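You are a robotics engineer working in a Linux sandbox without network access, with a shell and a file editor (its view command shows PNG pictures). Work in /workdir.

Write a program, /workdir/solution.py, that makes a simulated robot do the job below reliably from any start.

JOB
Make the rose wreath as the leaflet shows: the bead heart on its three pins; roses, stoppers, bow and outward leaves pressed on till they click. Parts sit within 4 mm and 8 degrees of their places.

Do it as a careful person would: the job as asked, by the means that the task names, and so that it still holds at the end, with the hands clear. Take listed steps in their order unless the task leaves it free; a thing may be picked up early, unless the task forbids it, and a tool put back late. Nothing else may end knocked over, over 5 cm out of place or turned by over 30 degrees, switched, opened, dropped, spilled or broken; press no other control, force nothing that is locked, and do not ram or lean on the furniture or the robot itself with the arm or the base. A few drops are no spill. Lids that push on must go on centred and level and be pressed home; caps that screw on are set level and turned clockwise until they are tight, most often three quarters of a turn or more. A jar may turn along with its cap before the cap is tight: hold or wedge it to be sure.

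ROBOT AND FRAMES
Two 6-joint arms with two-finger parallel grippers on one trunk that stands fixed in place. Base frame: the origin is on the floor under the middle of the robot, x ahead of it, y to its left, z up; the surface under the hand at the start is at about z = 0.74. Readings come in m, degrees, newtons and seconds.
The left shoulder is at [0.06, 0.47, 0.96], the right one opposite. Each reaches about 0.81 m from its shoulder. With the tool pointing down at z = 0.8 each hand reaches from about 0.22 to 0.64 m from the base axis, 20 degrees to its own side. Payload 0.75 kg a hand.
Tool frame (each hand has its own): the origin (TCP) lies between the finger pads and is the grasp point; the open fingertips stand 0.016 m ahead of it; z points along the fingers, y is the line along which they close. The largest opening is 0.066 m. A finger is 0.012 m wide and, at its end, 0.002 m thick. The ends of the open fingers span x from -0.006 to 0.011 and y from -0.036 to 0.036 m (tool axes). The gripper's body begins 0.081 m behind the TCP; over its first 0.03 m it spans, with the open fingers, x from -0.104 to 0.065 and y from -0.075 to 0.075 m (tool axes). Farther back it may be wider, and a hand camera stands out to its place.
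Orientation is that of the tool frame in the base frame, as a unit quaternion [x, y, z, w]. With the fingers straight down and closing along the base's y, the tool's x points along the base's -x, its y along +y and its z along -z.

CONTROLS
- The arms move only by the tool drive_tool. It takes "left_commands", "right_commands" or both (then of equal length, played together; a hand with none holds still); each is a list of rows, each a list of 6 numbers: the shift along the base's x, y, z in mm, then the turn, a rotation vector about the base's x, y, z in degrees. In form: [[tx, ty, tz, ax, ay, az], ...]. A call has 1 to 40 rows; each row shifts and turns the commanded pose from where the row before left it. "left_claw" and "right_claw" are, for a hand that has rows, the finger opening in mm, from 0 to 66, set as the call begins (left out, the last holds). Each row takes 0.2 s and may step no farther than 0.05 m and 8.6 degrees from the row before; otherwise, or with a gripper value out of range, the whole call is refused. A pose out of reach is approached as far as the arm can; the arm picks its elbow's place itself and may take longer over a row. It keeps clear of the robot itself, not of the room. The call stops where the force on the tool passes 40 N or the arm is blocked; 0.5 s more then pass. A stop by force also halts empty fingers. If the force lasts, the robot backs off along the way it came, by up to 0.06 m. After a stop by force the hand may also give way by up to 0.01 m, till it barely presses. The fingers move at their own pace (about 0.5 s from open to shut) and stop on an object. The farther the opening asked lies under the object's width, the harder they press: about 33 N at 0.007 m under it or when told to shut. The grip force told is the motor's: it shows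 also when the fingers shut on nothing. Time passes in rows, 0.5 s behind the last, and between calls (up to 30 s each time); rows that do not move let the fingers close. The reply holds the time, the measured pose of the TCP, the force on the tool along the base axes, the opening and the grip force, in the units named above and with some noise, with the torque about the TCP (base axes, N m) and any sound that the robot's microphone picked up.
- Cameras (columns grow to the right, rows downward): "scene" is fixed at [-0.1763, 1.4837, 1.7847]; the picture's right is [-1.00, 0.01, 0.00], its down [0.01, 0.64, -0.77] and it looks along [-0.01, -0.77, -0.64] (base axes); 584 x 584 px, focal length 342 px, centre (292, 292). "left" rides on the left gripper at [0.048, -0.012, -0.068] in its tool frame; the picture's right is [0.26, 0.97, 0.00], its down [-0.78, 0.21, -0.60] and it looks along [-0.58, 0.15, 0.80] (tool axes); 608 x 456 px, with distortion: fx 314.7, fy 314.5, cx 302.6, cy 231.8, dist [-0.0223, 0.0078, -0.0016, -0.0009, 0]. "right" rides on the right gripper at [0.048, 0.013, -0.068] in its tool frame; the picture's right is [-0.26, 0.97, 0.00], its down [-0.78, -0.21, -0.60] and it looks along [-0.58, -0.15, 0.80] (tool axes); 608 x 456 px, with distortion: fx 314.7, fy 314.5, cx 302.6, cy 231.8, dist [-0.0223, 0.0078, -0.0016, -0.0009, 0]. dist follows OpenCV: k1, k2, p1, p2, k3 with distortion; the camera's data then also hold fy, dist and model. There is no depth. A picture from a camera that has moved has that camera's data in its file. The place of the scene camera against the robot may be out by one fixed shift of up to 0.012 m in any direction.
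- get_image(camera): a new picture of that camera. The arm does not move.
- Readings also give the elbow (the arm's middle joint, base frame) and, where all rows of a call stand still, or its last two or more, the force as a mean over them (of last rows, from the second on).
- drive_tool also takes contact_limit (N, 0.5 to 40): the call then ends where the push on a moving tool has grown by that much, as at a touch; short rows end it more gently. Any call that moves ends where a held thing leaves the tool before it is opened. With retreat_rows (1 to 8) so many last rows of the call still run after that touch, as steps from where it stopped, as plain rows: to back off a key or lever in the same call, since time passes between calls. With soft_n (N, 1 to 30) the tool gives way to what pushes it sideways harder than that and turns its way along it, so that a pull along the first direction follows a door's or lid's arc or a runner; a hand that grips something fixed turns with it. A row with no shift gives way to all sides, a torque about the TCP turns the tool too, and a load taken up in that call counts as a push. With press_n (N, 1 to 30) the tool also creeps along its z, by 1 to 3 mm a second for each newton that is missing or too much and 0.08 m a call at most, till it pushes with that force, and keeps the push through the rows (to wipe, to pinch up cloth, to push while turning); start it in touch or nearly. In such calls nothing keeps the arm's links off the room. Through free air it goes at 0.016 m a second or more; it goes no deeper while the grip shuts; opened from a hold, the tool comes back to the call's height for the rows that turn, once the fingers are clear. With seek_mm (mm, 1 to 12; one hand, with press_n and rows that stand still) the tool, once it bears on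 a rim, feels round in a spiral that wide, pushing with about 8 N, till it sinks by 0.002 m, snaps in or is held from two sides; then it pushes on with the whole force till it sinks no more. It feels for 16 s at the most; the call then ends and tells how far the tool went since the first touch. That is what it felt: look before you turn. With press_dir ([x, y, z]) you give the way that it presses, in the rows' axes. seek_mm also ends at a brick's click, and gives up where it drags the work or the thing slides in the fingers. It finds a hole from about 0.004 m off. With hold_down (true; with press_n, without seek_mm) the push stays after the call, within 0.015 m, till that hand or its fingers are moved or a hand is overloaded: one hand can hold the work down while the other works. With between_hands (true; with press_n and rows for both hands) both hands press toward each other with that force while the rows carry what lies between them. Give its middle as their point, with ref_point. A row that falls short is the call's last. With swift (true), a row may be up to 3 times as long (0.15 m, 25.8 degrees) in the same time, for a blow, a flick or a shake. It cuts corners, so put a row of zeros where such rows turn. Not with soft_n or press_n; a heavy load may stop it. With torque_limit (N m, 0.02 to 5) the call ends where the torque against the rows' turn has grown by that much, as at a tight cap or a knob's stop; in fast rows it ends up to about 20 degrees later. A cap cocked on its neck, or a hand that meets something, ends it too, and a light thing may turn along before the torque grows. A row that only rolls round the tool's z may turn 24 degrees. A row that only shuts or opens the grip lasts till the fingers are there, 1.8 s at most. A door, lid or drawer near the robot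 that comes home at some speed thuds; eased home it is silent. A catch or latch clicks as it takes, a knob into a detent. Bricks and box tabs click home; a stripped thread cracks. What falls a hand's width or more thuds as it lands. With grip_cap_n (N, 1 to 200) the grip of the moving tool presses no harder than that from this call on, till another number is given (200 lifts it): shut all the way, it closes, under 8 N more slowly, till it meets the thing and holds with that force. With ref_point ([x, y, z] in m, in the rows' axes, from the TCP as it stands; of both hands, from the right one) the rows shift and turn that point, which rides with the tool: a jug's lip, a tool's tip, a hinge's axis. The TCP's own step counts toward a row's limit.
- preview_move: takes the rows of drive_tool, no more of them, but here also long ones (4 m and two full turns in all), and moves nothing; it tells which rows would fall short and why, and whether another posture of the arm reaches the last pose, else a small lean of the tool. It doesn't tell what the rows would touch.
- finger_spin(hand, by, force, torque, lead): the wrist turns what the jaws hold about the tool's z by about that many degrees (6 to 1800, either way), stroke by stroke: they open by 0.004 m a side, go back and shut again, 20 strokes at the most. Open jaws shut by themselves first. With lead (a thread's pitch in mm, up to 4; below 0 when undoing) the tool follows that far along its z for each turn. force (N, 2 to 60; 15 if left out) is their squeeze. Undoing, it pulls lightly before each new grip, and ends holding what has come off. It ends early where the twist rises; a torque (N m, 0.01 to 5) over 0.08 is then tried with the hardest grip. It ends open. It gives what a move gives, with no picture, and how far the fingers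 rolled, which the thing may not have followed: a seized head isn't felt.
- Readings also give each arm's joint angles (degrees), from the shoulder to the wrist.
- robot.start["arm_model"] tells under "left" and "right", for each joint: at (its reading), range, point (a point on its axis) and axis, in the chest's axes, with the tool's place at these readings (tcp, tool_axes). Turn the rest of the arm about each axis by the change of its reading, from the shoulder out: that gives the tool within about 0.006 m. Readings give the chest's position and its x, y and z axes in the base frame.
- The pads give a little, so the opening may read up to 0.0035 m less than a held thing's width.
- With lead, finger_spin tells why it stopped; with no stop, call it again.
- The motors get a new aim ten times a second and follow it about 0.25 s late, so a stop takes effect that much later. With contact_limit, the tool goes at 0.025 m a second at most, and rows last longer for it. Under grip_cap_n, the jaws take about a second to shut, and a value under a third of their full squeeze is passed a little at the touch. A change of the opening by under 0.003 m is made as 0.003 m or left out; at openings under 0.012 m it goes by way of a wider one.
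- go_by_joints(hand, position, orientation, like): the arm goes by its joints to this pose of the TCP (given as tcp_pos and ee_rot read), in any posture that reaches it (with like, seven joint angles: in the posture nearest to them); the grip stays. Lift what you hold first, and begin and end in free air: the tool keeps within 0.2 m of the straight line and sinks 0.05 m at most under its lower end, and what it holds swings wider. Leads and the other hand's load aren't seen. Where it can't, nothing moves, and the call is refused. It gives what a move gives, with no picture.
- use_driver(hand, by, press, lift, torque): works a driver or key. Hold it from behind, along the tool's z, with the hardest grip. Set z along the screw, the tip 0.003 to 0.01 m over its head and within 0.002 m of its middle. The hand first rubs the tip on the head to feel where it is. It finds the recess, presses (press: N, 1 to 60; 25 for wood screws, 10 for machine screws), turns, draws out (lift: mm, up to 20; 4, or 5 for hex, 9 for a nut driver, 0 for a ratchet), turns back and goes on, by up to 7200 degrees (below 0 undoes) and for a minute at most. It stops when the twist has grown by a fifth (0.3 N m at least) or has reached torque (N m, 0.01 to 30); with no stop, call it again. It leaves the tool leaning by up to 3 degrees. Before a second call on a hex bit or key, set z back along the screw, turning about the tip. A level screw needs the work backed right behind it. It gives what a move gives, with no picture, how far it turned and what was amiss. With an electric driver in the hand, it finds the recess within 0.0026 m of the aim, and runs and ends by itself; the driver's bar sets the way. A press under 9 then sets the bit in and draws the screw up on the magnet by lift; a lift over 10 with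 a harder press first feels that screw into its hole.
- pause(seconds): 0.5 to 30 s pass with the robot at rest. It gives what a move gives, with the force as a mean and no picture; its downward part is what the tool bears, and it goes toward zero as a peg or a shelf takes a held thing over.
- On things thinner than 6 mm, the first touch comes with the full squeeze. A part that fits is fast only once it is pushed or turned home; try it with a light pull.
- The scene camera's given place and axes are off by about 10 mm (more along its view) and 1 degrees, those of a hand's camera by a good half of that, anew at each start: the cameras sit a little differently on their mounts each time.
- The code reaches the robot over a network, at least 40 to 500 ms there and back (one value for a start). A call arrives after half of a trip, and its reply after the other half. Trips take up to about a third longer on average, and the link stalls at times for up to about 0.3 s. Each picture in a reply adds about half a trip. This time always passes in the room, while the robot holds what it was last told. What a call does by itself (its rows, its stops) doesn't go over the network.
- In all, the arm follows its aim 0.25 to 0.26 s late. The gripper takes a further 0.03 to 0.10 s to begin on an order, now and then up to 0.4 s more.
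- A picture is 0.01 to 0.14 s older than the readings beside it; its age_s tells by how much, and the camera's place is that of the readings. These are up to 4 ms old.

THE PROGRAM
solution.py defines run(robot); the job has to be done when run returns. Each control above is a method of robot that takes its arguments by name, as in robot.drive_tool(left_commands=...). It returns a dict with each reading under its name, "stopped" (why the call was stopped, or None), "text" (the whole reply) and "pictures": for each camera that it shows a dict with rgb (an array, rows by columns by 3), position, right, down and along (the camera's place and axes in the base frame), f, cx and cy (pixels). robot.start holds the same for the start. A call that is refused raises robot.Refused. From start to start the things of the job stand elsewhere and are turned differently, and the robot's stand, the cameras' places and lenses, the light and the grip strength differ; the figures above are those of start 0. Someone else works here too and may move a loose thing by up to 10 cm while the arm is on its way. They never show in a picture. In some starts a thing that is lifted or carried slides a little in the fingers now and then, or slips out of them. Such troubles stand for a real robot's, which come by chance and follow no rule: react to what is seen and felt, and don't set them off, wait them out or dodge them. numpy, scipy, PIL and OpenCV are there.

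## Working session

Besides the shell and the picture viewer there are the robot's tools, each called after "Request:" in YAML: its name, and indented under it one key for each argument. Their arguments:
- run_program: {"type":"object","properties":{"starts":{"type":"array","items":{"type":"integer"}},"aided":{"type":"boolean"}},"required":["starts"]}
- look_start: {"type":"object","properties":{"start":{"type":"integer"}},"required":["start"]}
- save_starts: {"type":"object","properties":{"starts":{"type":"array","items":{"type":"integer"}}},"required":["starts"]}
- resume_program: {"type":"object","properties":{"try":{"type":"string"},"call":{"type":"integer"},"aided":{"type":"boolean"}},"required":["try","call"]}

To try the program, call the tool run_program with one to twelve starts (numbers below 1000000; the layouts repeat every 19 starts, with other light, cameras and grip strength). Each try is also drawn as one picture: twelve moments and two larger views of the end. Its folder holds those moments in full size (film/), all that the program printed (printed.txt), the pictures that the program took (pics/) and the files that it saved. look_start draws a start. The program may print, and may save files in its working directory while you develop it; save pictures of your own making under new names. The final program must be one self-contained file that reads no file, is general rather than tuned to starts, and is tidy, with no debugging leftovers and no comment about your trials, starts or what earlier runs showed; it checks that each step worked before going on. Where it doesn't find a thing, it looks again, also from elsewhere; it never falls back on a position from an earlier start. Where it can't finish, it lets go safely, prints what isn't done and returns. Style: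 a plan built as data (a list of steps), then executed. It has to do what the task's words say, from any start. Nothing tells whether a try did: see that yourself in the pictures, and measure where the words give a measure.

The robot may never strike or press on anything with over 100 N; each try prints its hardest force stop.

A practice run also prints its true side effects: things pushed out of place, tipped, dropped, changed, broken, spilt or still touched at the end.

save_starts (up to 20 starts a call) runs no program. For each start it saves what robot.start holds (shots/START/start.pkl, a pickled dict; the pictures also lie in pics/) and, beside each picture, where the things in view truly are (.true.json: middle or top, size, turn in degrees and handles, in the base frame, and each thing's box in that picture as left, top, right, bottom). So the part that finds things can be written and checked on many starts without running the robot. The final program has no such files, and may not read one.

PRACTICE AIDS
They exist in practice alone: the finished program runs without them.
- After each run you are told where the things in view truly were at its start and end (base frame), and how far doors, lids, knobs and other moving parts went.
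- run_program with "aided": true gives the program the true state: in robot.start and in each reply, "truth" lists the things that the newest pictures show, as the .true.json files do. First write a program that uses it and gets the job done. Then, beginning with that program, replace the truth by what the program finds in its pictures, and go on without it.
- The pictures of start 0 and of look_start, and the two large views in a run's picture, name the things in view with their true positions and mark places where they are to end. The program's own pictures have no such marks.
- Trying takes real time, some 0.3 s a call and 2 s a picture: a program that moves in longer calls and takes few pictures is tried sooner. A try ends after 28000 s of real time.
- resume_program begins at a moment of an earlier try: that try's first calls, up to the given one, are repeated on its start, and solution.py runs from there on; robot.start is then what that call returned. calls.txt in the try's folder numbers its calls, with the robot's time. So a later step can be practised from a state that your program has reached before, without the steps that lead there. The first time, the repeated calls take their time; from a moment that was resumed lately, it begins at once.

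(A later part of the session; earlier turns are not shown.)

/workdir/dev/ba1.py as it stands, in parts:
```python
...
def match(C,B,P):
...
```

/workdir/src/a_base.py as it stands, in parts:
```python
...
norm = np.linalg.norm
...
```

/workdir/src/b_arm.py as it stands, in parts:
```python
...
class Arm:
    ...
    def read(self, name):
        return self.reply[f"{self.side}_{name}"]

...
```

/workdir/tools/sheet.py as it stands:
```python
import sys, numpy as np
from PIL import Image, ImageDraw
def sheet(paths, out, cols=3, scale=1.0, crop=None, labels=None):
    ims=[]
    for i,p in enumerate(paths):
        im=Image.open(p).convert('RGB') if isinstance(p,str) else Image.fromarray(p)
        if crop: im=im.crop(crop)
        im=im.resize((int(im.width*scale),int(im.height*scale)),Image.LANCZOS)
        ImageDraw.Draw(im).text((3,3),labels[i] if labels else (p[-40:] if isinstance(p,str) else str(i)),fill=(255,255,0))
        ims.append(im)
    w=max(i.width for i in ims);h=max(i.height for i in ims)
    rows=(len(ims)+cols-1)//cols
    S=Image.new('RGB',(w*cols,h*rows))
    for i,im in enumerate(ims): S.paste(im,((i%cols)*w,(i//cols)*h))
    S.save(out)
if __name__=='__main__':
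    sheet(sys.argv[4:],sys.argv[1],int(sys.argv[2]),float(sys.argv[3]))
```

Request:
run_program:
  starts: [1,16,8,9,11,19]
  aided: true

```text
start 1: the program ran to its end; ended at 1355 s after 698 calls; force stops 0; side effects: none; picture: runs/014_start1/film.png
truly, at the start (base frame, m): pegged heart form middle [0.392, -0.03, 0.762], turned -90.0 degrees; leaf sprig middle [0.255, 0.224, 0.75], turned -85.0 degrees; leaf sprig middle [0.278, 0.097, 0.75], turned -130.0 degrees; leaf sprig middle [0.572, 0.328, 0.75], turned -7.0 degrees; leaf sprig middle [0.706, 0.455, 0.75], turned -48.0 degrees; eyelet bead heart middle [0.372, 0.332, 0.747], turned -90.0 degrees; cream silk rose middle [0.334, -0.337, 0.76], turned -75.0 degrees; cream silk rose middle [0.234, -0.251, 0.76], turned -43.0 degrees; cream silk rose middle [0.545, -0.384, 0.76], turned 67.0 degrees; pink silk rose middle [0.502, -0.303, 0.76], turned -175.0 degrees; pink silk rose middle [0.426, -0.27, 0.76], turned 47.0 degrees; red silk rose middle [0.542, -0.474, 0.76], turned 153.0 degrees; red silk rose middle [0.601, -0.196, 0.76], turned 38.0 degrees; pink silk rose middle [0.334, -0.254, 0.76], turned -117.0 degrees; pink silk rose middle [0.251, -0.376, 0.76], turned -109.0 degrees; pink silk rose middle [0.246, -0.451, 0.76], turned 5.0 degrees
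truly, at the end (base frame, m): pegged heart form middle [0.39, -0.028, 0.762], turned -90.0 degrees; leaf sprig middle [0.416, 0.14, 0.774], turned 12.0 degrees; leaf sprig middle [0.54, -0.134, 0.774], turned -114.0 degrees; leaf sprig middle [0.54, 0.077, 0.774], turned -68.0 degrees; leaf sprig middle [0.417, -0.198, 0.774], turned 167.0 degrees; eyelet bead heart middle [0.393, -0.028, 0.771], turned -90.0 degrees; cream silk rose middle [0.32, -0.028, 0.784], turned 89.0 degrees; cream silk rose middle [0.463, -0.065, 0.784], turned 146.0 degrees; cream silk rose middle [0.463, 0.007, 0.784], turned 100.0 degrees; pink silk rose middle [0.409, 0.051, 0.784], turned -135.0 degrees; pink silk rose middle [0.362, 0.0, 0.784], turned -100.0 degrees; red silk rose middle [0.411, -0.002, 0.784], turned -150.0 degrees; red silk rose middle [0.411, -0.056, 0.784], turned 63.0 degrees; pink silk rose middle [0.362, -0.056, 0.784], turned 61.0 degrees; pink silk rose middle [0.458, -0.12, 0.784], turned 140.0 degrees; pink silk rose middle [0.46, 0.062, 0.784], turned 88.0 degrees

start 16: the program ran to its end; ended at 1931 s after 909 calls; force stops 0; side effects: rw bow is still touched; picture: runs/014_start16/film.png
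truly, at the start (base frame, m): pegged heart form middle [0.342, 0.02, 0.762], turned -90.0 degrees; leaf sprig middle [0.303, 0.352, 0.75], turned -108.0 degrees; leaf sprig middle [0.499, 0.449, 0.75], turned -95.0 degrees; leaf sprig middle [0.5, 0.3, 0.75], turned -81.0 degrees; eyelet bead heart middle [0.307, 0.376, 0.747], turned -88.0 degrees; cream silk rose middle [0.308, -0.293, 0.76], turned -77.0 degrees; cream silk rose middle [0.31, -0.215, 0.76], turned -31.0 degrees; cream silk rose middle [0.44, -0.384, 0.76], turned 86.0 degrees; pink silk rose middle [0.425, -0.198, 0.76], turned -15.0 degrees; red silk rose middle [0.225, -0.37, 0.76], turned -10.0 degrees; red silk rose middle [0.341, -0.43, 0.76], turned -154.0 degrees; pink silk rose middle [0.588, -0.248, 0.76], turned -48.0 degrees; pink silk rose middle [0.556, -0.363, 0.76], turned 135.0 degrees; pink silk rose middle [0.397, -0.272, 0.76], turned -52.0 degrees; pink silk rose middle [0.501, -0.248, 0.76], turned -18.0 degrees; red stopper middle [0.566, 0.288, 0.75], turned 159.0 degrees
truly, at the end (base frame, m): pegged heart form middle [0.343, 0.022, 0.762], turned -88.0 degrees; leaf sprig middle [0.378, -0.146, 0.774], turned 175.0 degrees; leaf sprig middle [0.496, -0.076, 0.774], turned -109.0 degrees; leaf sprig middle [0.36, 0.191, 0.774], turned 20.0 degrees; leaf sprig middle [0.488, 0.135, 0.774], turned -64.0 degrees; eyelet bead heart middle [0.345, 0.023, 0.771], turned -88.0 degrees; cream silk rose middle [0.417, -0.011, 0.784], turned 57.0 degrees; cream silk rose middle [0.273, 0.02, 0.784], turned -143.0 degrees; cream silk rose middle [0.414, 0.061, 0.784], turned -104.0 degrees; pink silk rose middle [0.408, 0.115, 0.784], turned 83.0 degrees; pink silk rose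 middle [0.414, -0.066, 0.784], turned -82.0 degrees; red silk rose middle [0.364, -0.004, 0.784], turned -138.0 degrees; red silk rose middle [0.363, 0.05, 0.784], turned 43.0 degrees; pink silk rose middle [0.358, 0.103, 0.784], turned 2.0 degrees; pink silk rose middle [0.315, -0.007, 0.784], turned -13.0 degrees; pink silk rose middle [0.363, -0.057, 0.784], turned -168.0 degrees

start 8: the program ran to its end; ended at 1688 s after 871 calls; force stops 0; side effects: none; picture: runs/014_start8/film.png
truly, at the start (base frame, m): pegged heart form middle [0.392, 0.07, 0.762], turned -90.0 degrees; leaf sprig middle [0.248, 0.315, 0.75], turned -99.0 degrees; leaf sprig middle [0.284, 0.184, 0.75], turned -96.0 degrees; leaf sprig middle [0.53, 0.524, 0.75], turned 87.0 degrees; leaf sprig middle [0.541, 0.395, 0.75], turned 154.0 degrees; eyelet bead heart middle [0.359, 0.421, 0.747], turned -91.0 degrees; cream silk rose middle [0.359, -0.233, 0.76], turned 15.0 degrees; cream silk rose middle [0.489, -0.276, 0.76], turned -3.0 degrees; cream silk rose middle [0.349, -0.165, 0.76], turned -85.0 degrees; pink silk rose middle [0.596, -0.058, 0.76], turned -75.0 degrees; pink silk rose middle [0.285, -0.348, 0.76], turned -128.0 degrees; red silk rose middle [0.487, -0.183, 0.76], turned 65.0 degrees; red silk rose middle [0.596, -0.365, 0.76], turned -97.0 degrees; pink silk rose middle [0.555, -0.282, 0.76], turned -80.0 degrees; pink silk rose middle [0.603, -0.146, 0.76], turned -164.0 degrees; pink silk rose middle [0.357, -0.335, 0.76], turned 172.0 degrees
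truly, at the end (base frame, m): pegged heart form middle [0.392, 0.07, 0.762], turned -90.0 degrees; leaf sprig middle [0.417, 0.239, 0.774], turned 13.0 degrees; leaf sprig middle [0.541, 0.177, 0.774], turned -67.0 degrees; leaf sprig middle [0.541, -0.035, 0.774], turned -113.0 degrees; leaf sprig middle [0.419, -0.1, 0.774], turned 168.0 degrees; eyelet bead heart middle [0.395, 0.071, 0.771], turned -91.0 degrees; cream silk rose middle [0.322, 0.071, 0.784], turned 36.0 degrees; cream silk rose middle [0.465, 0.106, 0.784], turned -35.0 degrees; cream silk rose middle [0.464, 0.034, 0.784], turned 39.0 degrees; pink silk rose middle [0.461, 0.161, 0.784], turned 139.0 degrees; pink silk rose middle [0.41, 0.15, 0.784], turned -40.0 degrees; red silk rose middle [0.412, 0.043, 0.784], turned 81.0 degrees; red silk rose middle [0.413, 0.097, 0.784], turned -50.0 degrees; pink silk rose middle [0.363, 0.042, 0.784], turned -85.0 degrees; pink silk rose middle [0.46, -0.021, 0.784], turned -61.0 degrees; pink silk rose middle [0.409, -0.01, 0.784], turned -14.0 degrees

start 9: the program ran to its end; ended at 1321 s after 640 calls; force stops 0; side effects: none; picture: runs/014_start9/film.png
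truly, at the start (base frame, m): pegged heart form middle [0.392, 0.07, 0.762], turned -90.0 degrees; leaf sprig middle [0.297, 0.294, 0.75], turned -82.0 degrees; leaf sprig middle [0.27, 0.158, 0.75], turned -80.0 degrees; leaf sprig middle [0.603, 0.535, 0.75], turned 24.0 degrees; leaf sprig middle [0.565, 0.427, 0.75], turned -44.0 degrees; eyelet bead heart middle [0.357, 0.423, 0.747], turned -85.0 degrees; cream silk rose middle [0.342, -0.219, 0.76], turned -80.0 degrees; cream silk rose middle [0.268, -0.174, 0.76], turned 48.0 degrees; cream silk rose middle [0.542, -0.344, 0.76], turned -52.0 degrees; pink silk rose middle [0.378, -0.407, 0.76], turned 24.0 degrees; pink silk rose middle [0.637, -0.204, 0.76], turned -133.0 degrees; red silk rose middle [0.248, -0.382, 0.76], turned -45.0 degrees; red silk rose middle [0.555, -0.242, 0.76], turned 90.0 degrees; pink silk rose middle [0.364, -0.145, 0.76], turned -65.0 degrees; pink silk rose middle [0.591, -0.093, 0.76], turned -101.0 degrees; pink silk rose middle [0.339, -0.299, 0.76], turned 74.0 degrees
truly, at the end (base frame, m): pegged heart form middle [0.389, 0.071, 0.762], turned -90.0 degrees; leaf sprig middle [0.538, 0.177, 0.774], turned -70.0 degrees; leaf sprig middle [0.414, 0.24, 0.774], turned 11.0 degrees; leaf sprig middle [0.538, -0.033, 0.774], turned -114.0 degrees; leaf sprig middle [0.416, -0.099, 0.774], turned 169.0 degrees; eyelet bead heart middle [0.392, 0.071, 0.771], turned -90.0 degrees; cream silk rose middle [0.318, 0.071, 0.784], turned -65.0 degrees; cream silk rose middle [0.461, 0.107, 0.784], turned 109.0 degrees; cream silk rose middle [0.461, 0.035, 0.784], turned -47.0 degrees; pink silk rose middle [0.406, 0.151, 0.784], turned 154.0 degrees; pink silk rose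 middle [0.457, -0.02, 0.784], turned -11.0 degrees; red silk rose middle [0.409, 0.044, 0.784], turned -150.0 degrees; red silk rose middle [0.409, 0.098, 0.784], turned 119.0 degrees; pink silk rose middle [0.36, 0.043, 0.784], turned -40.0 degrees; pink silk rose middle [0.458, 0.162, 0.784], turned -79.0 degrees; pink silk rose middle [0.406, -0.009, 0.784], turned 95.0 degrees

start 11: the program ran to its end; ended at 2560 s after 1251 calls; force stops 0; side effects: none; picture: runs/014_start11/film.png
truly, at the start (base frame, m): pegged heart form middle [0.392, 0.07, 0.762], turned -90.0 degrees; leaf sprig middle [0.247, 0.297, 0.75], turned -79.0 degrees; leaf sprig middle [0.257, 0.196, 0.75], turned -81.0 degrees; leaf sprig middle [0.645, 0.536, 0.75], turned 41.0 degrees; leaf sprig middle [0.61, 0.313, 0.75], turned -59.0 degrees; eyelet bead heart middle [0.353, 0.426, 0.747], turned -87.0 degrees; cream silk rose middle [0.347, -0.262, 0.76], turned -67.0 degrees; cream silk rose middle [0.255, -0.156, 0.76], turned -53.0 degrees; cream silk rose middle [0.617, -0.257, 0.76], turned -25.0 degrees; pink silk rose middle [0.536, -0.154, 0.76], turned -159.0 degrees; red silk rose middle [0.267, -0.309, 0.76], turned -124.0 degrees; red silk rose middle [0.536, -0.247, 0.76], turned 87.0 degrees; pink silk rose middle [0.358, -0.169, 0.76], turned -118.0 degrees; pink silk rose middle [0.436, -0.24, 0.76], turned -15.0 degrees; pink silk rose middle [0.258, -0.389, 0.76], turned -107.0 degrees; pink silk rose middle [0.445, -0.349, 0.76], turned 25.0 degrees
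truly, at the end (base frame, m): pegged heart form middle [0.392, 0.068, 0.762], turned -90.0 degrees; leaf sprig middle [0.417, 0.237, 0.774], turned 11.0 degrees; leaf sprig middle [0.541, 0.176, 0.774], turned -66.0 degrees; leaf sprig middle [0.42, -0.101, 0.774], turned 169.0 degrees; leaf sprig middle [0.542, -0.037, 0.774], turned -117.0 degrees; eyelet bead heart middle [0.394, 0.068, 0.771], turned -90.0 degrees; cream silk rose middle [0.465, 0.032, 0.784], turned 101.0 degrees; cream silk rose middle [0.465, 0.104, 0.784], turned 5.0 degrees; cream silk rose middle [0.322, 0.068, 0.784], turned 27.0 degrees; pink silk rose middle [0.41, 0.148, 0.784], turned -14.0 degrees; pink silk rose middle [0.364, 0.096, 0.784], turned -138.0 degrees; red silk rose middle [0.413, 0.041, 0.784], turned 111.0 degrees; red silk rose middle [0.529, -0.239, 0.76], turned 89.0 degrees; pink silk rose middle [0.364, 0.04, 0.784], turned 71.0 degrees; pink silk rose middle [0.461, -0.023, 0.784], turned -19.0 degrees; pink silk rose middle [0.461, 0.159, 0.784], turned 140.0 degrees

start 19: the program ran to its end; ended at 2265 s after 1135 calls; force stops 0; side effects: none; picture: runs/014_start19/film.png
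truly, at the start (base frame, m): pegged heart form middle [0.392, 0.17, 0.762], turned -90.0 degrees; leaf sprig middle [0.28, 0.443, 0.75], turned -76.0 degrees; leaf sprig middle [0.264, 0.244, 0.75], turned -80.0 degrees; leaf sprig middle [0.569, 0.576, 0.75], turned -151.0 degrees; leaf sprig middle [0.594, 0.311, 0.75], turned 27.0 degrees; eyelet bead heart middle [0.373, 0.52, 0.747], turned -88.0 degrees; cream silk rose middle [0.378, -0.063, 0.76], turned -17.0 degrees; cream silk rose middle [0.555, -0.237, 0.76], turned -19.0 degrees; pink silk rose middle [0.261, -0.135, 0.76], turned 51.0 degrees; pink silk rose middle [0.445, -0.245, 0.76], turned 2.0 degrees; red silk rose middle [0.238, -0.227, 0.76], turned 146.0 degrees; red silk rose middle [0.378, -0.136, 0.76], turned 170.0 degrees; pink silk rose middle [0.606, -0.157, 0.76], turned -16.0 degrees; pink silk rose middle [0.576, -0.078, 0.76], turned -92.0 degrees; pink silk rose middle [0.347, -0.216, 0.76], turned -53.0 degrees; pink silk rose middle [0.453, -0.091, 0.76], turned -167.0 degrees
truly, at the end (base frame, m): pegged heart form middle [0.401, 0.18, 0.762], turned -91.0 degrees; leaf sprig middle [0.549, 0.074, 0.774], turned -112.0 degrees; leaf sprig middle [0.429, 0.348, 0.774], turned 11.0 degrees; leaf sprig middle [0.551, 0.284, 0.774], turned -68.0 degrees; leaf sprig middle [0.426, 0.009, 0.774], turned 167.0 degrees; eyelet bead heart middle [0.404, 0.179, 0.771], turned -91.0 degrees; cream silk rose middle [0.473, 0.142, 0.784], turned -2.0 degrees; cream silk rose middle [0.474, 0.214, 0.784], turned -152.0 degrees; cream silk rose middle [0.33, 0.181, 0.784], turned 26.0 degrees; pink silk rose middle [0.372, 0.152, 0.784], turned -47.0 degrees; pink silk rose middle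 [0.42, 0.259, 0.784], turned -46.0 degrees; red silk rose middle [0.422, 0.206, 0.784], turned 39.0 degrees; pink silk rose middle [0.417, 0.099, 0.784], turned 7.0 degrees; pink silk rose middle [0.471, 0.269, 0.784], turned -173.0 degrees; pink silk rose middle [0.468, 0.087, 0.784], turned 139.0 degrees; pink silk rose middle [0.373, 0.208, 0.784], turned 104.0 degrees
```

```bash
cd /workdir; cat > dev/brief.py <<'E'
import re,sys,glob,numpy as np
num=lambda l:[float(x) for x in re.findall(r'-?\d+\.\d+',l)]
full='-f' in sys.argv
for run in [a for a in sys.argv[1:] if a[0]!='-']:
  for f in sorted(glob.glob(f'/workdir/runs/{run}*/out.txt')):
    T=open(f).read();print('==',f.split('/')[-2],T.strip().split('\n')[-1][:60]);ok=0;dabs=[]
    for b in re.split(r'\n(?=(?:red rose|cream rose|pink rose|stopper|leaf sprig|bow|bead heart) \[)',T)[1:]:
        L=b.split('\n');h=L[0];H=[num(l) for l in L if l.startswith('   held')];n=b.count('     in ');W=b.count('   watch')
        tr=[l[8:150] for l in L if l.startswith(('TROUBLE','FAILED','Traceback'))]
        big=[x for x in H if np.linalg.norm(x[:3])>4.5 or x[6]<0.25]
        if n: dabs.append(n)
        if full or tr or n>5 or big or W:
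            m=re.match(r'(\w+).* (\[.*?\]) (left|right) from (\[.*?\]) cost ([\d.]+) lean ([\d.]+) via (.*) call (\d+)',h)
            print(f'{m[8]} {m[1]}{m[2]} {m[3][0]} {np.round(eval(m[4]))} c{m[5]} l{m[6]}{" via" if m[7]!="None" else ""} dabs{n}',f'watch{W}' if W else '',' '.join(f'{np.linalg.norm(x[:3]):.1f}/{np.linalg.norm(x[3:6]):.0f}q{x[6]:.1f}' for x in (H[:4] if big else [])),*tr)
    print('   dabs',dabs)
E
python3 dev/brief.py 014 | cut -c1-250
```

```text
== 014_start1 END cpu 46.803862827 wall 1274.4910018444061 calls 698
258 pink[27.0, 80.0] r [ 498. -306.] c0.72 l16.0 dabs15  0.9/2q0.5 1.0/2q0.6 3.2/4q0.5 2.5/3q0.5
398 bead[0.0, 0.0] l [359. 331.] c6.59 l10.0 dabs0   the left arm was stopped on its way call 405 [('stopped in row 5 (left hand): the held thing left the tool; the commanded pose is now the meas
426 bead[0.0, 0.0] l [359. 335.] c6.58 l10.0 dabs0 watch5 
528 stopper[-46.0, -85.0] r [227.  85.] c1.24 l0.0 dabs1  7.0/14q0.6 0.3/2q0.7
   dabs [3, 1, 1, 1, 1, 2, 1, 5, 15, 1, 1, 1, 1, 1, 1, 1, 1, 1, 1]
== 014_start11 END cpu 309.251384379 wall 2212.6836869716644 calls 1251
75 red[30.0, 27.0] r [ 274. -304.] c2.83 l27.0 dabs0   the red rose is no longer where it was call 79 [(None, '', 0.0601, [0.275, -0.304, 0.827])]
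99 red[30.0, 27.0] r [ 274. -304.] c2.83 l27.0 dabs0   the red rose is no longer where it was call 103 [(None, '', 0.0601, [0.274, -0.306, 0.828])]
123 red[30.0, 27.0] r [ 354. -544.] c2.79 l27.0 dabs0   the red rose is no longer where it was call 126 [(None, '', 0.0601, [0.355, -0.544, 0.828])]
146 red[30.0, 27.0] r [ 274. -304.] c2.84 l27.0 dabs0   the red rose is no longer where it was call 150 [(None, '', 0.0601, [0.275, -0.306, 0.83])]
170 red[30.0, 27.0] r [ 350. -538.] c2.81 l27.0 dabs0   the red rose is no longer where it was call 173 [(None, '', 0.0601, [0.352, -0.538, 0.829])]
193 red[30.0, 27.0] r [ 546. -238.] c2.8 l27.0 dabs0   the form is no longer where it was call 204 [(None, '', 0.0431, [0.417, 0.096, 0.868])]
226 red[30.0, 27.0] r [ 274. -304.] c4.01 l27.0 dabs0   the red rose is no longer where it was call 230 [(None, '', 0.0601, [0.275, -0.304, 0.828])]
250 red[30.0, 27.0] r [ 350. -538.] c3.97 l27.0 dabs0   the red rose is no longer where it was call 253 [(None, '', 0.0601, [0.35, -0.536, 0.828])]
273 red[30.0, 27.0] r [ 274. -304.] c4.01 l27.0 dabs0   the red rose is no longer where it was call 277 [(None, '', 0.0601, [0.276, -0.305, 0.829])]
297 red[30.0, 27.0] r [ 352. -540.] c3.96 l27.0 dabs0   the red rose is no longer where it was call 300 [(None, '', 0.0601, [0.353, -0.539, 0.829])] ed rose
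320 red[30.0, -27.0] r [ 538. -236.] c0.86 l16.0 dabs0   the form is no longer where it was call 334 [(None, '', 0.0435, [0.417, 0.044, 0.863])]
356 red[30.0, -27.0] r [ 540. -236.] c1.19 l16.0 dabs0   the form is no longer where it was call 367 [(None, '', 0.0434, [0.42, 0.043, 0.848])]
389 red[30.0, -27.0] r [ 536. -232.] c1.46 l16.0 dabs0   the form is no longer where it was call 401 [(None, '', 0.0435, [0.418, 0.041, 0.856])]
484 cream[82.0, -36.0] r [ 624. -248.] c3.28 l22.0 dabs0   the form is no longer where it was call 497 [(None, 'snap', 0.0433, [0.467, 0.033, 0.85])]
569 pink[-19.0, -28.0] r [ 364. -162.] c1.44 l8.0 dabs0   the form is no longer where it was call 579 [(None, 'snap', 0.0433, [0.367, 0.038, 0.843])]
601 pink[-19.0, -28.0] r [ 458. -342.] c2.09 l10.0 dabs0   the form is no longer where it was call 613 [(None, 'snap', 0.0433, [0.362, 0.039, 0.849])]
635 pink[-19.0, -28.0] r [ 366. -164.] c4.54 l8.0 dabs0  2.5/3q0.2 2.6/4q0.3 the form is no longer where it was call 649 [(None, 'snap', 0.0433, [0.368, 0.041, 0.859])]
671 pink[-19.0, -28.0] r [ 546. -148.] c4.66 l22.0 dabs0  2.1/2q0.2 0.7/1q0.3 the form is no longer where it was call 682 [(None, 'snap', 0.0434, [0.369, 0.037, 0.854])]
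704 pink[-19.0, -28.0] r [ 270. -386.] c5.1 l10.0 dabs0   the form is no longer where it was call 716 [(None, 'snap', 0.0433, [0.364, 0.036, 0.841])]
777 pink[-19.0, 28.0] r [ 540. -150.] c1.52 l22.0 dabs0   the form is no longer where it was call 791 [(None, 'snap', 0.0433, [0.37, 0.093, 0.844])]
896 pink[78.0, -91.0] r [ 446. -232.] c3.34 l22.0 dabs0   the form is no longer where it was call 910 [(None, 'snap', 0.0433, [0.467, -0.023, 0.855])]
991 bead[0.0, 0.0] l [340. 431.] c6.19 l0.0 dabs0 watch5 
1083 leaf[140.7, 97.9] l [241. 195.] c0.22 l0.0 dabs7  
   dabs [3, 2, 2, 1, 1, 1, 2, 1, 1, 1, 1, 1, 1, 7, 1, 1, 3, 1]
== 014_start16 END cpu 165.264181622 wall 1931.999727487564 calls 909
77 red[30.0, -27.0] r [ 224. -370.] c0.28 l0.0 dabs0   the fingers did not get down to the red rose call 84 [(None, 'snap', 0.06, [0.22, -0.374, 0.8])]
127 cream[82.0, 36.0] r [ 306. -218.] c0.94 l16.0 dabs0   the fingers did not close on the cream rose call 136 [(None, 'snap', 0.0, [0.308, -0.216, 0.77])]
181 cream[82.0, -36.0] r [ 306. -294.] c0.08 l8.0 dabs1  5.3/8q0.4 0.9/1q0.5 no cream rose is in sight and in reach call 202 [(None, 'snap', 0.051, [0.413, -0.017, 0.852])]
271 pink[-19.0, 28.0] r [ 500. -250.] c1.78 l0.0 dabs1  5.0/8q0.6 1.2/2q0.6
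412 bead[0.0, 0.0] l [293. 374.] c6.98 l10.0 dabs0 watch5 
592 leaf[39.3, -150.1] r [275. 165.] c3.87 l27.0 dabs19  5.1/2q0.7 5.1/3q0.7 5.2/3q0.6 5.2/3q0.7
690 bow[-126.0, 0.0] r [263. -88.] c6.34 l0.0 dabs1   the bow slipped out of the fingers call 708 [(None, '', 0.0, [0.202, 0.018, 0.807])] no bow is in sight and in reach call 728 [(None, 'snap', 0.0658, [0.229, 0.263, 1.026])] no bow is in sight and
   dabs [1, 1, 1, 1, 2, 1, 1, 1, 1, 3, 1, 1, 1, 1, 1, 1, 1, 19, 1]
== 014_start19 END cpu 230.829122214 wall 2070.2354633808136 calls 1135
87 red[30.0, -27.0] r [ 238. -234.] c5.47 l37.0 dabs0   the red rose is no longer where it was call 92 [(None, '', 0.06, [0.242, -0.237, 0.829])]
112 red[30.0, -27.0] r [ 238. -234.] c5.48 l37.0 dabs0   the red rose is no longer where it was call 116 [(None, '', 0.06, [0.242, -0.238, 0.829])]
136 red[30.0, -27.0] r [ 336. -444.] c5.55 l37.0 dabs0   the red rose is no longer where it was call 139 [(None, '', 0.06, [0.337, -0.445, 0.829])]
159 red[30.0, -27.0] r [ 336. -444.] c5.55 l37.0 dabs0   the red rose is no longer where it was call 162 [(None, '', 0.06, [0.337, -0.446, 0.829])]
182 red[30.0, -27.0] r [ 238. -234.] c5.5 l37.0 dabs0   the red rose is no longer where it was call 186 [(None, '', 0.06, [0.243, -0.238, 0.828])]
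206 red[30.0, -27.0] r [ 238. -234.] c5.48 l37.0 dabs0   the red rose is no longer where it was call 210 [(None, '', 0.06, [0.241, -0.238, 0.829])]
230 red[30.0, -27.0] r [ 336. -444.] c5.55 l37.0 dabs0   the red rose is no longer where it was call 233 [(None, '', 0.06, [0.337, -0.446, 0.827])]
253 red[30.0, -27.0] r [ 238. -234.] c5.48 l37.0 dabs0   the red rose is no longer where it was call 257 [(None, '', 0.06, [0.242, -0.237, 0.829])]
277 red[30.0, -27.0] r [ 336. -444.] c5.54 l37.0 dabs0   the red rose is no longer where it was call 280 [(None, '', 0.06, [0.338, -0.446, 0.829])]
300 red[30.0, -27.0] r [ 336. -444.] c5.55 l37.0 dabs0   the red rose is no longer where it was call 303 [(None, '', 0.06, [0.337, -0.446, 0.829])] ed rose
379 cream[-61.0, 0.0] r [ 552. -240.] c5.12 l32.0 dabs1  0.9/1q0.2 1.0/1q0.3
552 pink[78.0, -91.0] l [259. -44.] c0.1 l0.0 dabs10  
612 pink[78.0, 91.0] r [578. -88.] c6.04 l22.0 via dabs0   the pink rose is no longer where it was call 615 [(None, 'snap', 0.0604, [0.572, -0.093, 0.813])]
635 pink[78.0, 91.0] r [ 466. -434.] c5.08 l8.0 via dabs0   the pink rose is no longer where it was call 638 [(None, 'snap', 0.06, [0.462, -0.434, 0.826])]
699 bead[0.0, 0.0] l [367. 517.] c6.5 l10.0 dabs0 watch5 
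765 stopper[-46.0, -85.0] l [704. 420.] c11.01 l32.0 dabs14  4.4/0q0.6 15.3/10q0.6 12.6/3q0.5 17.9/3q0.5 the stopper did not go on its peg call 856 [(None, '', 0.0166, [0.32, 0.093, 0.759])]
880 stopper[-46.0, -85.0] l [552. 166.] c4.22 l0.0 dabs0   the stopper is no longer where it was call 882 [(None, '', 0.033, [0.55, 0.169, 0.81])]
903 stopper[-46.0, -85.0] l [710. 416.] c11.58 l27.0 dabs6  4.5/0q0.6 13.1/11q0.8 9.7/24q0.6 9.7/24q0.6 the form is no longer where it was call 937 [(None, '', 0.0167, [0.351, 0.101, 0.838])]
1101 bow[-126.0, 0.0] l [279.  32.] c6.31 l0.0 dabs1  4.6/3q0.7 4.6/3q0.7
   dabs [1, 1, 4, 1, 3, 1, 1, 1, 10, 1, 1, 1, 14, 6, 1, 1, 1, 1, 1, 1]
== 014_start8 END cpu 155.6934369 wall 1512.041567325592 calls 871
221 pink[-19.0, 28.0] r [ 430. -374.] c4.16 l16.0 dabs7  
331 pink[78.0, -91.0] r [ 602. -156.] c2.39 l16.0 dabs0   the form is no longer where it was call 343 [(None, 'snap', 0.0433, [0.46, -0.036, 0.854])]
430 bead[0.0, 0.0] l [355. 415.] c6.81 l10.0 dabs0 watch5 
551 leaf[140.7, -97.9] l [557. 406.] c7.21 l27.0 dabs0   the form is no longer where it was call 561 [(None, 'snap', 0.0111, [0.521, -0.03, 0.829])]
597 leaf[140.7, -97.9] r [291. -44.] c6.59 l22.0 dabs0   the form is no longer where it was call 608 [(None, 'snap', 0.0107, [0.523, -0.036, 0.812])]
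630 leaf[140.7, -97.9] r [289. -43.] c9.54 l22.0 dabs0   the form is no longer where it was call 641 [(None, 'snap', 0.0107, [0.522, -0.036, 0.816])]
686 leaf[39.3, 150.1] l [235. 310.] c0.06 l0.0 dabs1   no leaf sprig is in sight and in reach call 709 [(None, 'snap', 0.0218, [0.432, 0.214, 0.841])] no leaf sprig is in sight and in reach call 730 [(None, 'snap', 0.0659, [0.23, 0.18, 1.024])] no le
   dabs [1, 1, 1, 3, 1, 4, 7, 1, 1, 1, 1, 1, 1, 2, 1, 1, 1, 1, 1]
== 014_start9 END cpu 60.971624999 wall 1195.7236301898956 calls 640
176 pink[-19.0, -28.0] r [ 364. -148.] c0.79 l8.0 dabs0   the pink rose is no longer where it was call 178 [(None, 'snap', 0.0605, [0.362, -0.15, 0.839])]
312 pink[78.0, -91.0] r [ 634. -206.] c2.69 l16.0 dabs0   the fingers did not get down to the pink rose call 320 [(None, 'snap', 0.0601, [0.639, -0.205, 0.78])]
408 bead[0.0, 0.0] l [347. 422.] c6.85 l10.0 dabs0 watch5 
601 bow[-126.0, 0.0] l [267. -51.] c6.44 l0.0 dabs1  2.8/2q0.7 4.9/3q0.8
   dabs [1, 1, 1, 2, 1, 1, 1, 1, 2, 1, 1, 1, 1, 1, 1, 1, 1, 1, 1]
```

```bash
cd /workdir && wc -l src/*.py dev/rec.py dev/e8.py dev/lg.py dev/brief.py dev/build.py && cat dev/build.py dev/e8.py
```

```text
   86 src/a_base.py
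  151 src/b_arm.py
  113 src/c_view.py
  113 src/d_calib.py
   74 src/e_shapes.py
  183 src/f_find.py
  136 src/g_room.py
  223 src/h_bench.py
  416 src/j_job.py
   15 src/p_plan.py
   28 dev/rec.py
    9 dev/e8.py
   83 dev/lg.py
   15 dev/brief.py
    6 dev/build.py
 1651 total
import sys,glob
parts=sorted(glob.glob('/workdir/src/[a-y]_*.py'))
src=''.join(open(p).read() for p in parts)
open('/workdir/dev/core.py','w').write(src)
extra=''.join(open(p).read() for p in sys.argv[1:])
open('/workdir/solution.py','w').write(src+extra)
def go(robot):
    w=Worker(robot);w.calibrate();S=this_start()
    for step in PLAN:
        if not w.do(step): say('FAILED',step.kind)
        robot.save()
    for arm in w.arms:
        for turn,lean in((0,0),(0,25)):
            note('final',form=w.form,slots=[(p.kind,p.slot) for p in w.parts]);w.view_from(arm,apply(w.form,(0.01,0,0.03)),turn,lean,0.3)
    for a in list(w.busy): w.park(a)
```

```bash
cd /workdir && cat src/a_base.py src/b_arm.py src/c_view.py
```

```text
import contextlib
import functools
import itertools
from collections import namedtuple

import cv2
import numpy as np
from scipy.ndimage import map_coordinates
from scipy.optimize import least_squares
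from scipy.spatial import ConvexHull
from scipy.spatial.transform import Rotation

TABLE = 0.74
HANDS = ("left", "right")
inv = np.linalg.inv
norm = np.linalg.norm
rad = np.radians


class Trouble(Exception):
    """A step did not go as planned."""


# ---------------------------------------------------------------- poses

def rot_about(axis, angle):
    i, j = (axis + 1) % 3, (axis + 2) % 3
    m = np.zeros(np.shape(angle) + (3, 3))
    m[..., axis, axis] = 1
    m[..., i, i] = m[..., j, j] = np.cos(angle)
    m[..., j, i], m[..., i, j] = np.sin(angle), -np.sin(angle)
    return m


rot_x, rot_y, rot_z = (functools.partial(rot_about, axis) for axis in range(3))


def frame(rot=np.eye(3), pos=(0, 0, 0)):
    m = np.zeros(rot.shape[:-2] + (4, 4))
    m[..., :3, :3], m[..., :3, 3], m[..., 3, 3] = rot, pos, 1
    return m


def twist(v):
    """The pose with shift v[:3] and rotation vector v[3:]."""
    return frame(cv2.Rodrigues(np.array(v[3:6], float))[0], v[:3])


def turn_between(a, b):
    """Rotation vector, in base axes, that turns pose a into pose b."""
    return Rotation.from_matrix(b[:3, :3] @ a[:3, :3].T).as_rotvec()


def level(x, y, z, yaw):
    return frame(rot_z(yaw), (x, y, z))


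def shifted(m, d):
    return frame(m[:3, :3], m[:3, 3] + d)


def raised(m, dz):
    return shifted(m, (0, 0, dz))


def apply(m, points):
    return np.asarray(points) @ m[:3, :3].T + m[:3, 3]


def yaw_of(m):
    return np.arctan2(m[1, 0] - m[0, 1], m[0, 0] + m[1, 1])


def tool_pose(pos, heading, lean, roll=0.0):
    """Fingers down, the camera looking along heading, the fingertips swung that way by lean and sideways by roll."""
    return frame(rot_z(heading) @ rot_y(np.pi - lean) @ rot_x(roll), pos)


def circle(radius, z=0.0, n=24):
    a = np.arange(n) * 2 * np.pi / n
    return np.c_[radius * np.cos(a), radius * np.sin(a), np.full(n, z)]
def say(*a):  #dbg
    print(*[np.round(x, 2).tolist() if isinstance(x, (float, np.floating, np.ndarray)) else x for x in a])  #dbg
def note(tag, **kw):  #dbg
    if NOTES: NOTES[0](tag, **kw)  #dbg
NOTES = []  #dbg
# ---------------------------------------------------------------- arms

class Arm:
    """One arm: its kinematics, their calibration, and motion that allows for soft joints with friction.

    Joint vectors q are the motors' readings: pan, shoulder, elbow, roll, pitch, spin.
    Poses are true ones unless a name says otherwise."""

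    UPPER, CRANK, FORE, HAND = np.hypot(0.3, 0.05955), np.arctan2(0.05955, 0.3), 0.3, 0.1997
    LOW, HIGH = rad([-170, -100, 22, -120, 7, -174]), rad([170, 70, 172, 120, 124, 174])
    PLAY = rad([0.21, 0.62, 0.42, 0.08, 0.04, 0.22])
    STIFFNESS = np.array([43, 265, 227, 10.4, 37, 10.4])

    def __init__(self, robot, side):
        self.robot, self.side, self.reply = robot, side, robot.start
        model = robot.start["arm_model"][side]
        self.shoulder = np.array(robot.start["chest position"]) + model["point"][1]
        told = frame(Rotation.from_matrix(np.transpose(model["tool_axes"])).as_matrix(), robot.start[side + "_tcp_pos"])
        self.told_mount = inv(told) @ camera_pose(robot.start["pictures"][side])
        self.mat_colour = mat_colour(robot.start["pictures"][side]["rgb"])
        self.play, self.sent, self.sounds = np.zeros(6), self.joints, ""
        self.set_errors(np.zeros(18))

    def set_errors(self, errors):
        """Camera mount (6), joint zeros (6) and the place of the arm's foot (6)."""
        self.errors = errors
        self.mount = twist(np.r_[errors[:3], 0, 0, 0]) @ self.told_mount @ twist(np.r_[0, 0, 0, errors[3:6]])
        self.zeros = errors[6:12]
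        self.foot = frame(pos=self.shoulder) @ twist(errors[12:]) @ frame(pos=-self.shoulder)

    def forward(self, q):
        """The pose that the motors tell at these joint angles."""
        upper = rot_z(q[..., 0]) @ rot_y(q[..., 1])
        fore = upper @ rot_y(q[..., 2])
        tool = fore @ rot_z(q[..., 3]) @ rot_y(q[..., 4]) @ rot_z(q[..., 5])
        reach = upper @ [np.sin(self.CRANK), 0, np.cos(self.CRANK)] * self.UPPER + fore[..., 2] * self.FORE
        return frame(tool, self.shoulder + reach + tool[..., 2] * self.HAND)

    def inverse(self, m, least_bend=0.0):
        """Joint angles for a told pose or an array of them. Poses too far off are drawn in toward the shoulder."""
        x, y, z = np.moveaxis(m[..., :3, 3] - m[..., :3, 2] * self.HAND - self.shoulder, -1, 0)
        cosine = (x * x + y * y + z * z - self.UPPER ** 2 - self.FORE ** 2) / (2 * self.UPPER * self.FORE)
        bend = np.arccos(np.clip(cosine, -1, np.cos(least_bend)))
        pan = np.arctan2(y, x)
        slope = np.arctan2(np.hypot(x, y), z) + np.arctan2(self.UPPER * np.sin(bend), self.FORE + self.UPPER * np.cos(bend))
        along = np.stack([np.cos(pan) * np.sin(slope), np.sin(pan) * np.sin(slope), np.cos(slope)], -1)
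        across = np.stack([-np.sin(pan), np.cos(pan), 0 * pan], -1)
        r = np.stack([np.cross(across, along), across, along], -2) @ m[..., :3, :3]
        return np.stack([pan, slope - bend - self.CRANK, bend + self.CRANK, np.arctan2(r[..., 1, 2], r[..., 0, 2]),
                         np.arccos(np.clip(r[..., 2, 2], -1, 1)), np.arctan2(r[..., 2, 1], -r[..., 2, 0])], -1)

    def pose_at(self, q):
        return self.foot @ self.forward(q + self.zeros)

    def joints_for(self, m):
        return self.inverse(inv(self.foot) @ m, self.LOW[2] - self.CRANK - 0.001) - self.zeros

    def margin(self, m):
        """How far the joints stay from their limits at this pose, in radians."""
        q = self.inverse(inv(self.foot) @ m) - self.zeros
        return np.minimum(q - self.LOW, self.HIGH - q).min(-1)

    def jacobian(self, q, point):
        """How a point that rides with the tool moves, and how the tool turns, with each joint."""
        here = self.pose_at(q)
        steps = [self.pose_at(q + d) for d in np.eye(6) * 1e-5]
        return np.array([np.r_[apply(m, point) - apply(here, point), turn_between(here, m)] for m in steps]).T / 1e-5

    def bearing(self, pos):
        return np.arctan2(pos[1] - self.shoulder[1], pos[0] - self.shoulder[0])

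    def read(self, name):
        return self.reply[f"{self.side}_{name}"]

    @property
    def joints(self):
        return self.inverse(frame(Rotation.from_quat(self.read("ee_rot")).as_matrix(), self.read("tcp_pos")))

    @property
    def pose(self):
        return self.pose_at(self.joints)

    def look(self):
        return View(self, self.robot.get_image(camera=self.side)["pictures"][self.side])

    def send(self, commands, rest=2, claw=None):
        """Command these joint angles row by row. Returns why the call was stopped, if it was."""
        rows, last = [], self.sent
        for q in commands:
            a, b = self.forward(last), self.forward(q)
            n = int(max(norm(b[:3, 3] - a[:3, 3]) / 0.045, norm(turn_between(a, b)) / rad(8), abs(q - last).max() / rad(12))) + 1
            poses = [self.forward(step) for step in np.linspace(last, q, n + 1)]
            rows += [np.r_[(b[:3, 3] - a[:3, 3]) * 1000, np.degrees(turn_between(a, b))].tolist() for a, b in zip(poses, poses[1:])]
            last = q
        rows += [[0.0] * 6] * rest
        self.sent = last
        options = {} if claw is None else {self.side + "_claw": float(min(claw, 0.066) * 1000)}
        for first in range(0, len(rows), 40):
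            self.reply = self.robot.drive_tool(**{self.side + "_commands": rows[first:first + 40]}, **options)
            self.sounds += str(self.reply.get("heard") or "")
            if self.reply["stopped"]:
                self.sent, self.play = self.joints, np.zeros(6)
                break
        return self.reply["stopped"]

    def follow(self, path, trust=1.0, **options):
        """Go through these joint angles, each joint led by its friction's play.

        Trust is how far the joints' readings tell where the last command lies: not at all while the tool presses."""
        at, commands = self.joints, []
        self.sent = self.sent + trust * (at + self.play - self.sent)
        for q in path:
            moves = abs(q - at) > rad(0.04)
            self.play, at = np.where(moves, np.sign(q - at) * self.PLAY, self.play), np.where(moves, q, at)
            commands.append(at + self.play)
        return self.send(commands, **options)

    def line(self, start, end, step):
        """Joint angles along a straight line between two poses."""
        q0, q1 = self.joints_for(start), self.joints_for(end)
        n = int(max(norm(end[:3, 3] - start[:3, 3]) / step, abs(q1 - q0).max() / rad(7))) + 1
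        return [self.joints_for(frame(self.pose_at(q0 + (q1 - q0) * t)[:3, :3], start[:3, 3] * (1 - t) + end[:3, 3] * t))
                for t in np.arange(1, n + 1) / n]

    def glide(self, pose, step=0.02, **options):
        return self.follow(self.line(self.pose, pose, step), **options)

    def steer(self, pose, point):
        """Joint angles that bring a point of the tool to where it is in this pose, with elbow and roll left alone."""
        q, used = self.joints, [0, 1, 4, 5]
        for _ in range(2):
            here = self.pose_at(q)
            miss = np.r_[apply(pose, point) - apply(here, point), turn_between(here, pose)[2]]
            q[used] += np.linalg.solve(self.jacobian(q, point)[np.ix_([0, 1, 2, 5], used)], miss)
        return q

    def nudge(self, pose, point, **options):
        q = self.steer(pose, point)
        rows = int(norm(apply(pose, point) - apply(self.pose, point)) / 0.005) + 1
        return self.follow(np.linspace(self.joints, q, rows + 1)[1:], **options)

    def relax(self):
        """Take the command back to where the joints stand."""
        self.send([self.joints], rest=1)
        self.play = np.zeros(6)

    def load(self, point, force):
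        """How far the commands have to lead the joints for this point of the tool to push down with a force."""
        return -force * self.jacobian(self.joints, point)[2] / self.STIFFNESS


# ---------------------------------------------------------------- pictures

# One finger in the tool's frame, y counted from its inner face.
FINGER = np.array([(x, y, z) for z, xs, ys in [(16.8, (-3, 8), (0, 2.8)), (-50, (-25, 22), (5, 27)), (-60, (-25, 22), (5, 27))]
                   for x in xs for y in ys]) / 1000


def camera_pose(picture):
    axes = np.transpose([picture["right"], picture["down"], picture["along"]])
    return frame(Rotation.from_matrix(axes).as_matrix(), picture["position"])


def tints(rgb):
    """How much warmer than grey a colour is, and how much greener, whatever its brightness."""
    r, g, b = np.moveaxis(np.log(rgb + 6.0), -1, 0)
    return r - b, g - (r + b) / 2


def mat_colour(rgb):
    """The colour of the work mat: the bluest of the well-lit surfaces."""
    colours = blur(rgb.astype(np.float32), 2)[::4, ::4].reshape(-1, 3)
    warm, green = tints(colours)
    own = colours.mean(1) > 0.45 * np.percentile(colours.mean(1), 95)
    own &= warm < np.percentile(warm[own], 3) + 0.16
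    own &= green < np.percentile(green[own], 10) + 0.05
    return np.median(colours[own], 0)


class View:
    """A picture of a hand camera, with the arm's joints as it was taken. The mat is grey (120) in it."""

    def __init__(self, arm, picture):
        self.arm, self.raw = arm, picture["rgb"]
        self.joints = arm.inverse(camera_pose(picture) @ inv(arm.told_mount))
        self.opening = arm.read("grip_width")
        self.focal = np.array([picture["f"], picture["fy"]])
        self.centre = np.array([picture["cx"], picture["cy"]]) - 0.5
        self.dist = np.array(picture["dist"][:4])
        self.refresh()
        fingers = [(FINGER + (0, self.opening / 2, 0)) * (1, side, 1) for side in (1, -1)]
        self.fingers = cv2.dilate(self.cover(fingers, self.tool), disc(9))
        self.hidden = self.fingers

    def hide(self, mask):
        self.hidden = self.hidden | mask

    def refresh(self):
        self.tool = self.arm.pose_at(self.joints)
        self.camera = self.tool @ self.arm.mount

    @property
    def rgb(self):
        return self.raw * (120 / self.arm.mat_colour).astype(np.float32)

    def project(self, points, camera=None):
        camera = self.camera if camera is None else camera
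        p = (np.asarray(points) - camera[:3, 3]) @ camera[:3, :3]
        x, y = (np.clip(p[..., i] / np.maximum(p[..., 2], 1e-3), -9, 9) for i in (0, 1))
        k1, k2, p1, p2 = self.dist
        r2 = np.minimum(x * x + y * y, 4)
        k = 1 + k1 * r2 + k2 * r2 * r2
        bent = [x * k + 2 * p1 * x * y + p2 * (r2 + 2 * x * x), y * k + p1 * (r2 + 2 * y * y) + 2 * p2 * x * y]
        return np.stack(bent, -1) * self.focal + self.centre

    def rays(self, pixels):
        flat = (np.reshape(pixels, (-1, 1, 2)) - self.centre) / self.focal
        flat = cv2.undistortPoints(flat, np.eye(3), self.dist).reshape(-1, 2)
        return np.c_[flat, np.ones(len(flat))] @ self.camera[:3, :3].T

    def on_plane(self, pixels, z):
        d = self.rays(pixels)
        return self.camera[:3, 3] + d * ((z - self.camera[2, 3]) / np.minimum(d[:, 2], -1e-3))[:, None]

    def inside(self, pixels, border=3):
        size = np.array(self.raw.shape[1::-1])
        return ((pixels > border) & (pixels < size - 1 - border)).all(-1)

    def cover(self, pieces, pose):
        """Mask of the pixels that these convex pieces cover."""
        mask = np.zeros(self.raw.shape[:2], np.uint8)
        for piece in pieces:
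            corners = hull(self.project(apply(pose, piece)))
            cv2.fillConvexPoly(mask, np.round(corners * 16).astype(np.int32), 1, shift=4)
        return mask

    def tinted(self, warm, green):
        """Mask of the pixels whose tints lie in these ranges."""
        smooth = blur(self.rgb, 0.9)
        w, g = tints(smooth)
        return ((warm[0] < w) & (w < warm[1]) & (green[0] < g) & (g < green[1]) & (smooth.max(2) > 38)).astype(np.float32)


def sample(image, pixels):
    pixels = np.asarray(pixels, np.float32)
    if not pixels.size:
        return np.zeros(pixels.shape[:-1] + image.shape[2:], image.dtype)
    grid = pixels.reshape(len(pixels), -1, 2)
    values = cv2.remap(image, grid[..., 0], grid[..., 1], cv2.INTER_LINEAR, borderMode=cv2.BORDER_REPLICATE)
    return values.reshape(pixels.shape[:-1] + image.shape[2:])


def disc(size):
    return cv2.getStructuringElement(cv2.MORPH_ELLIPSE, (size, size))


def blur(image, sigma):
    return cv2.GaussianBlur(image, (0, 0), sigma)


def hull(pixels):
    return cv2.convexHull(np.asarray(pixels, np.float32))[:, 0]
```

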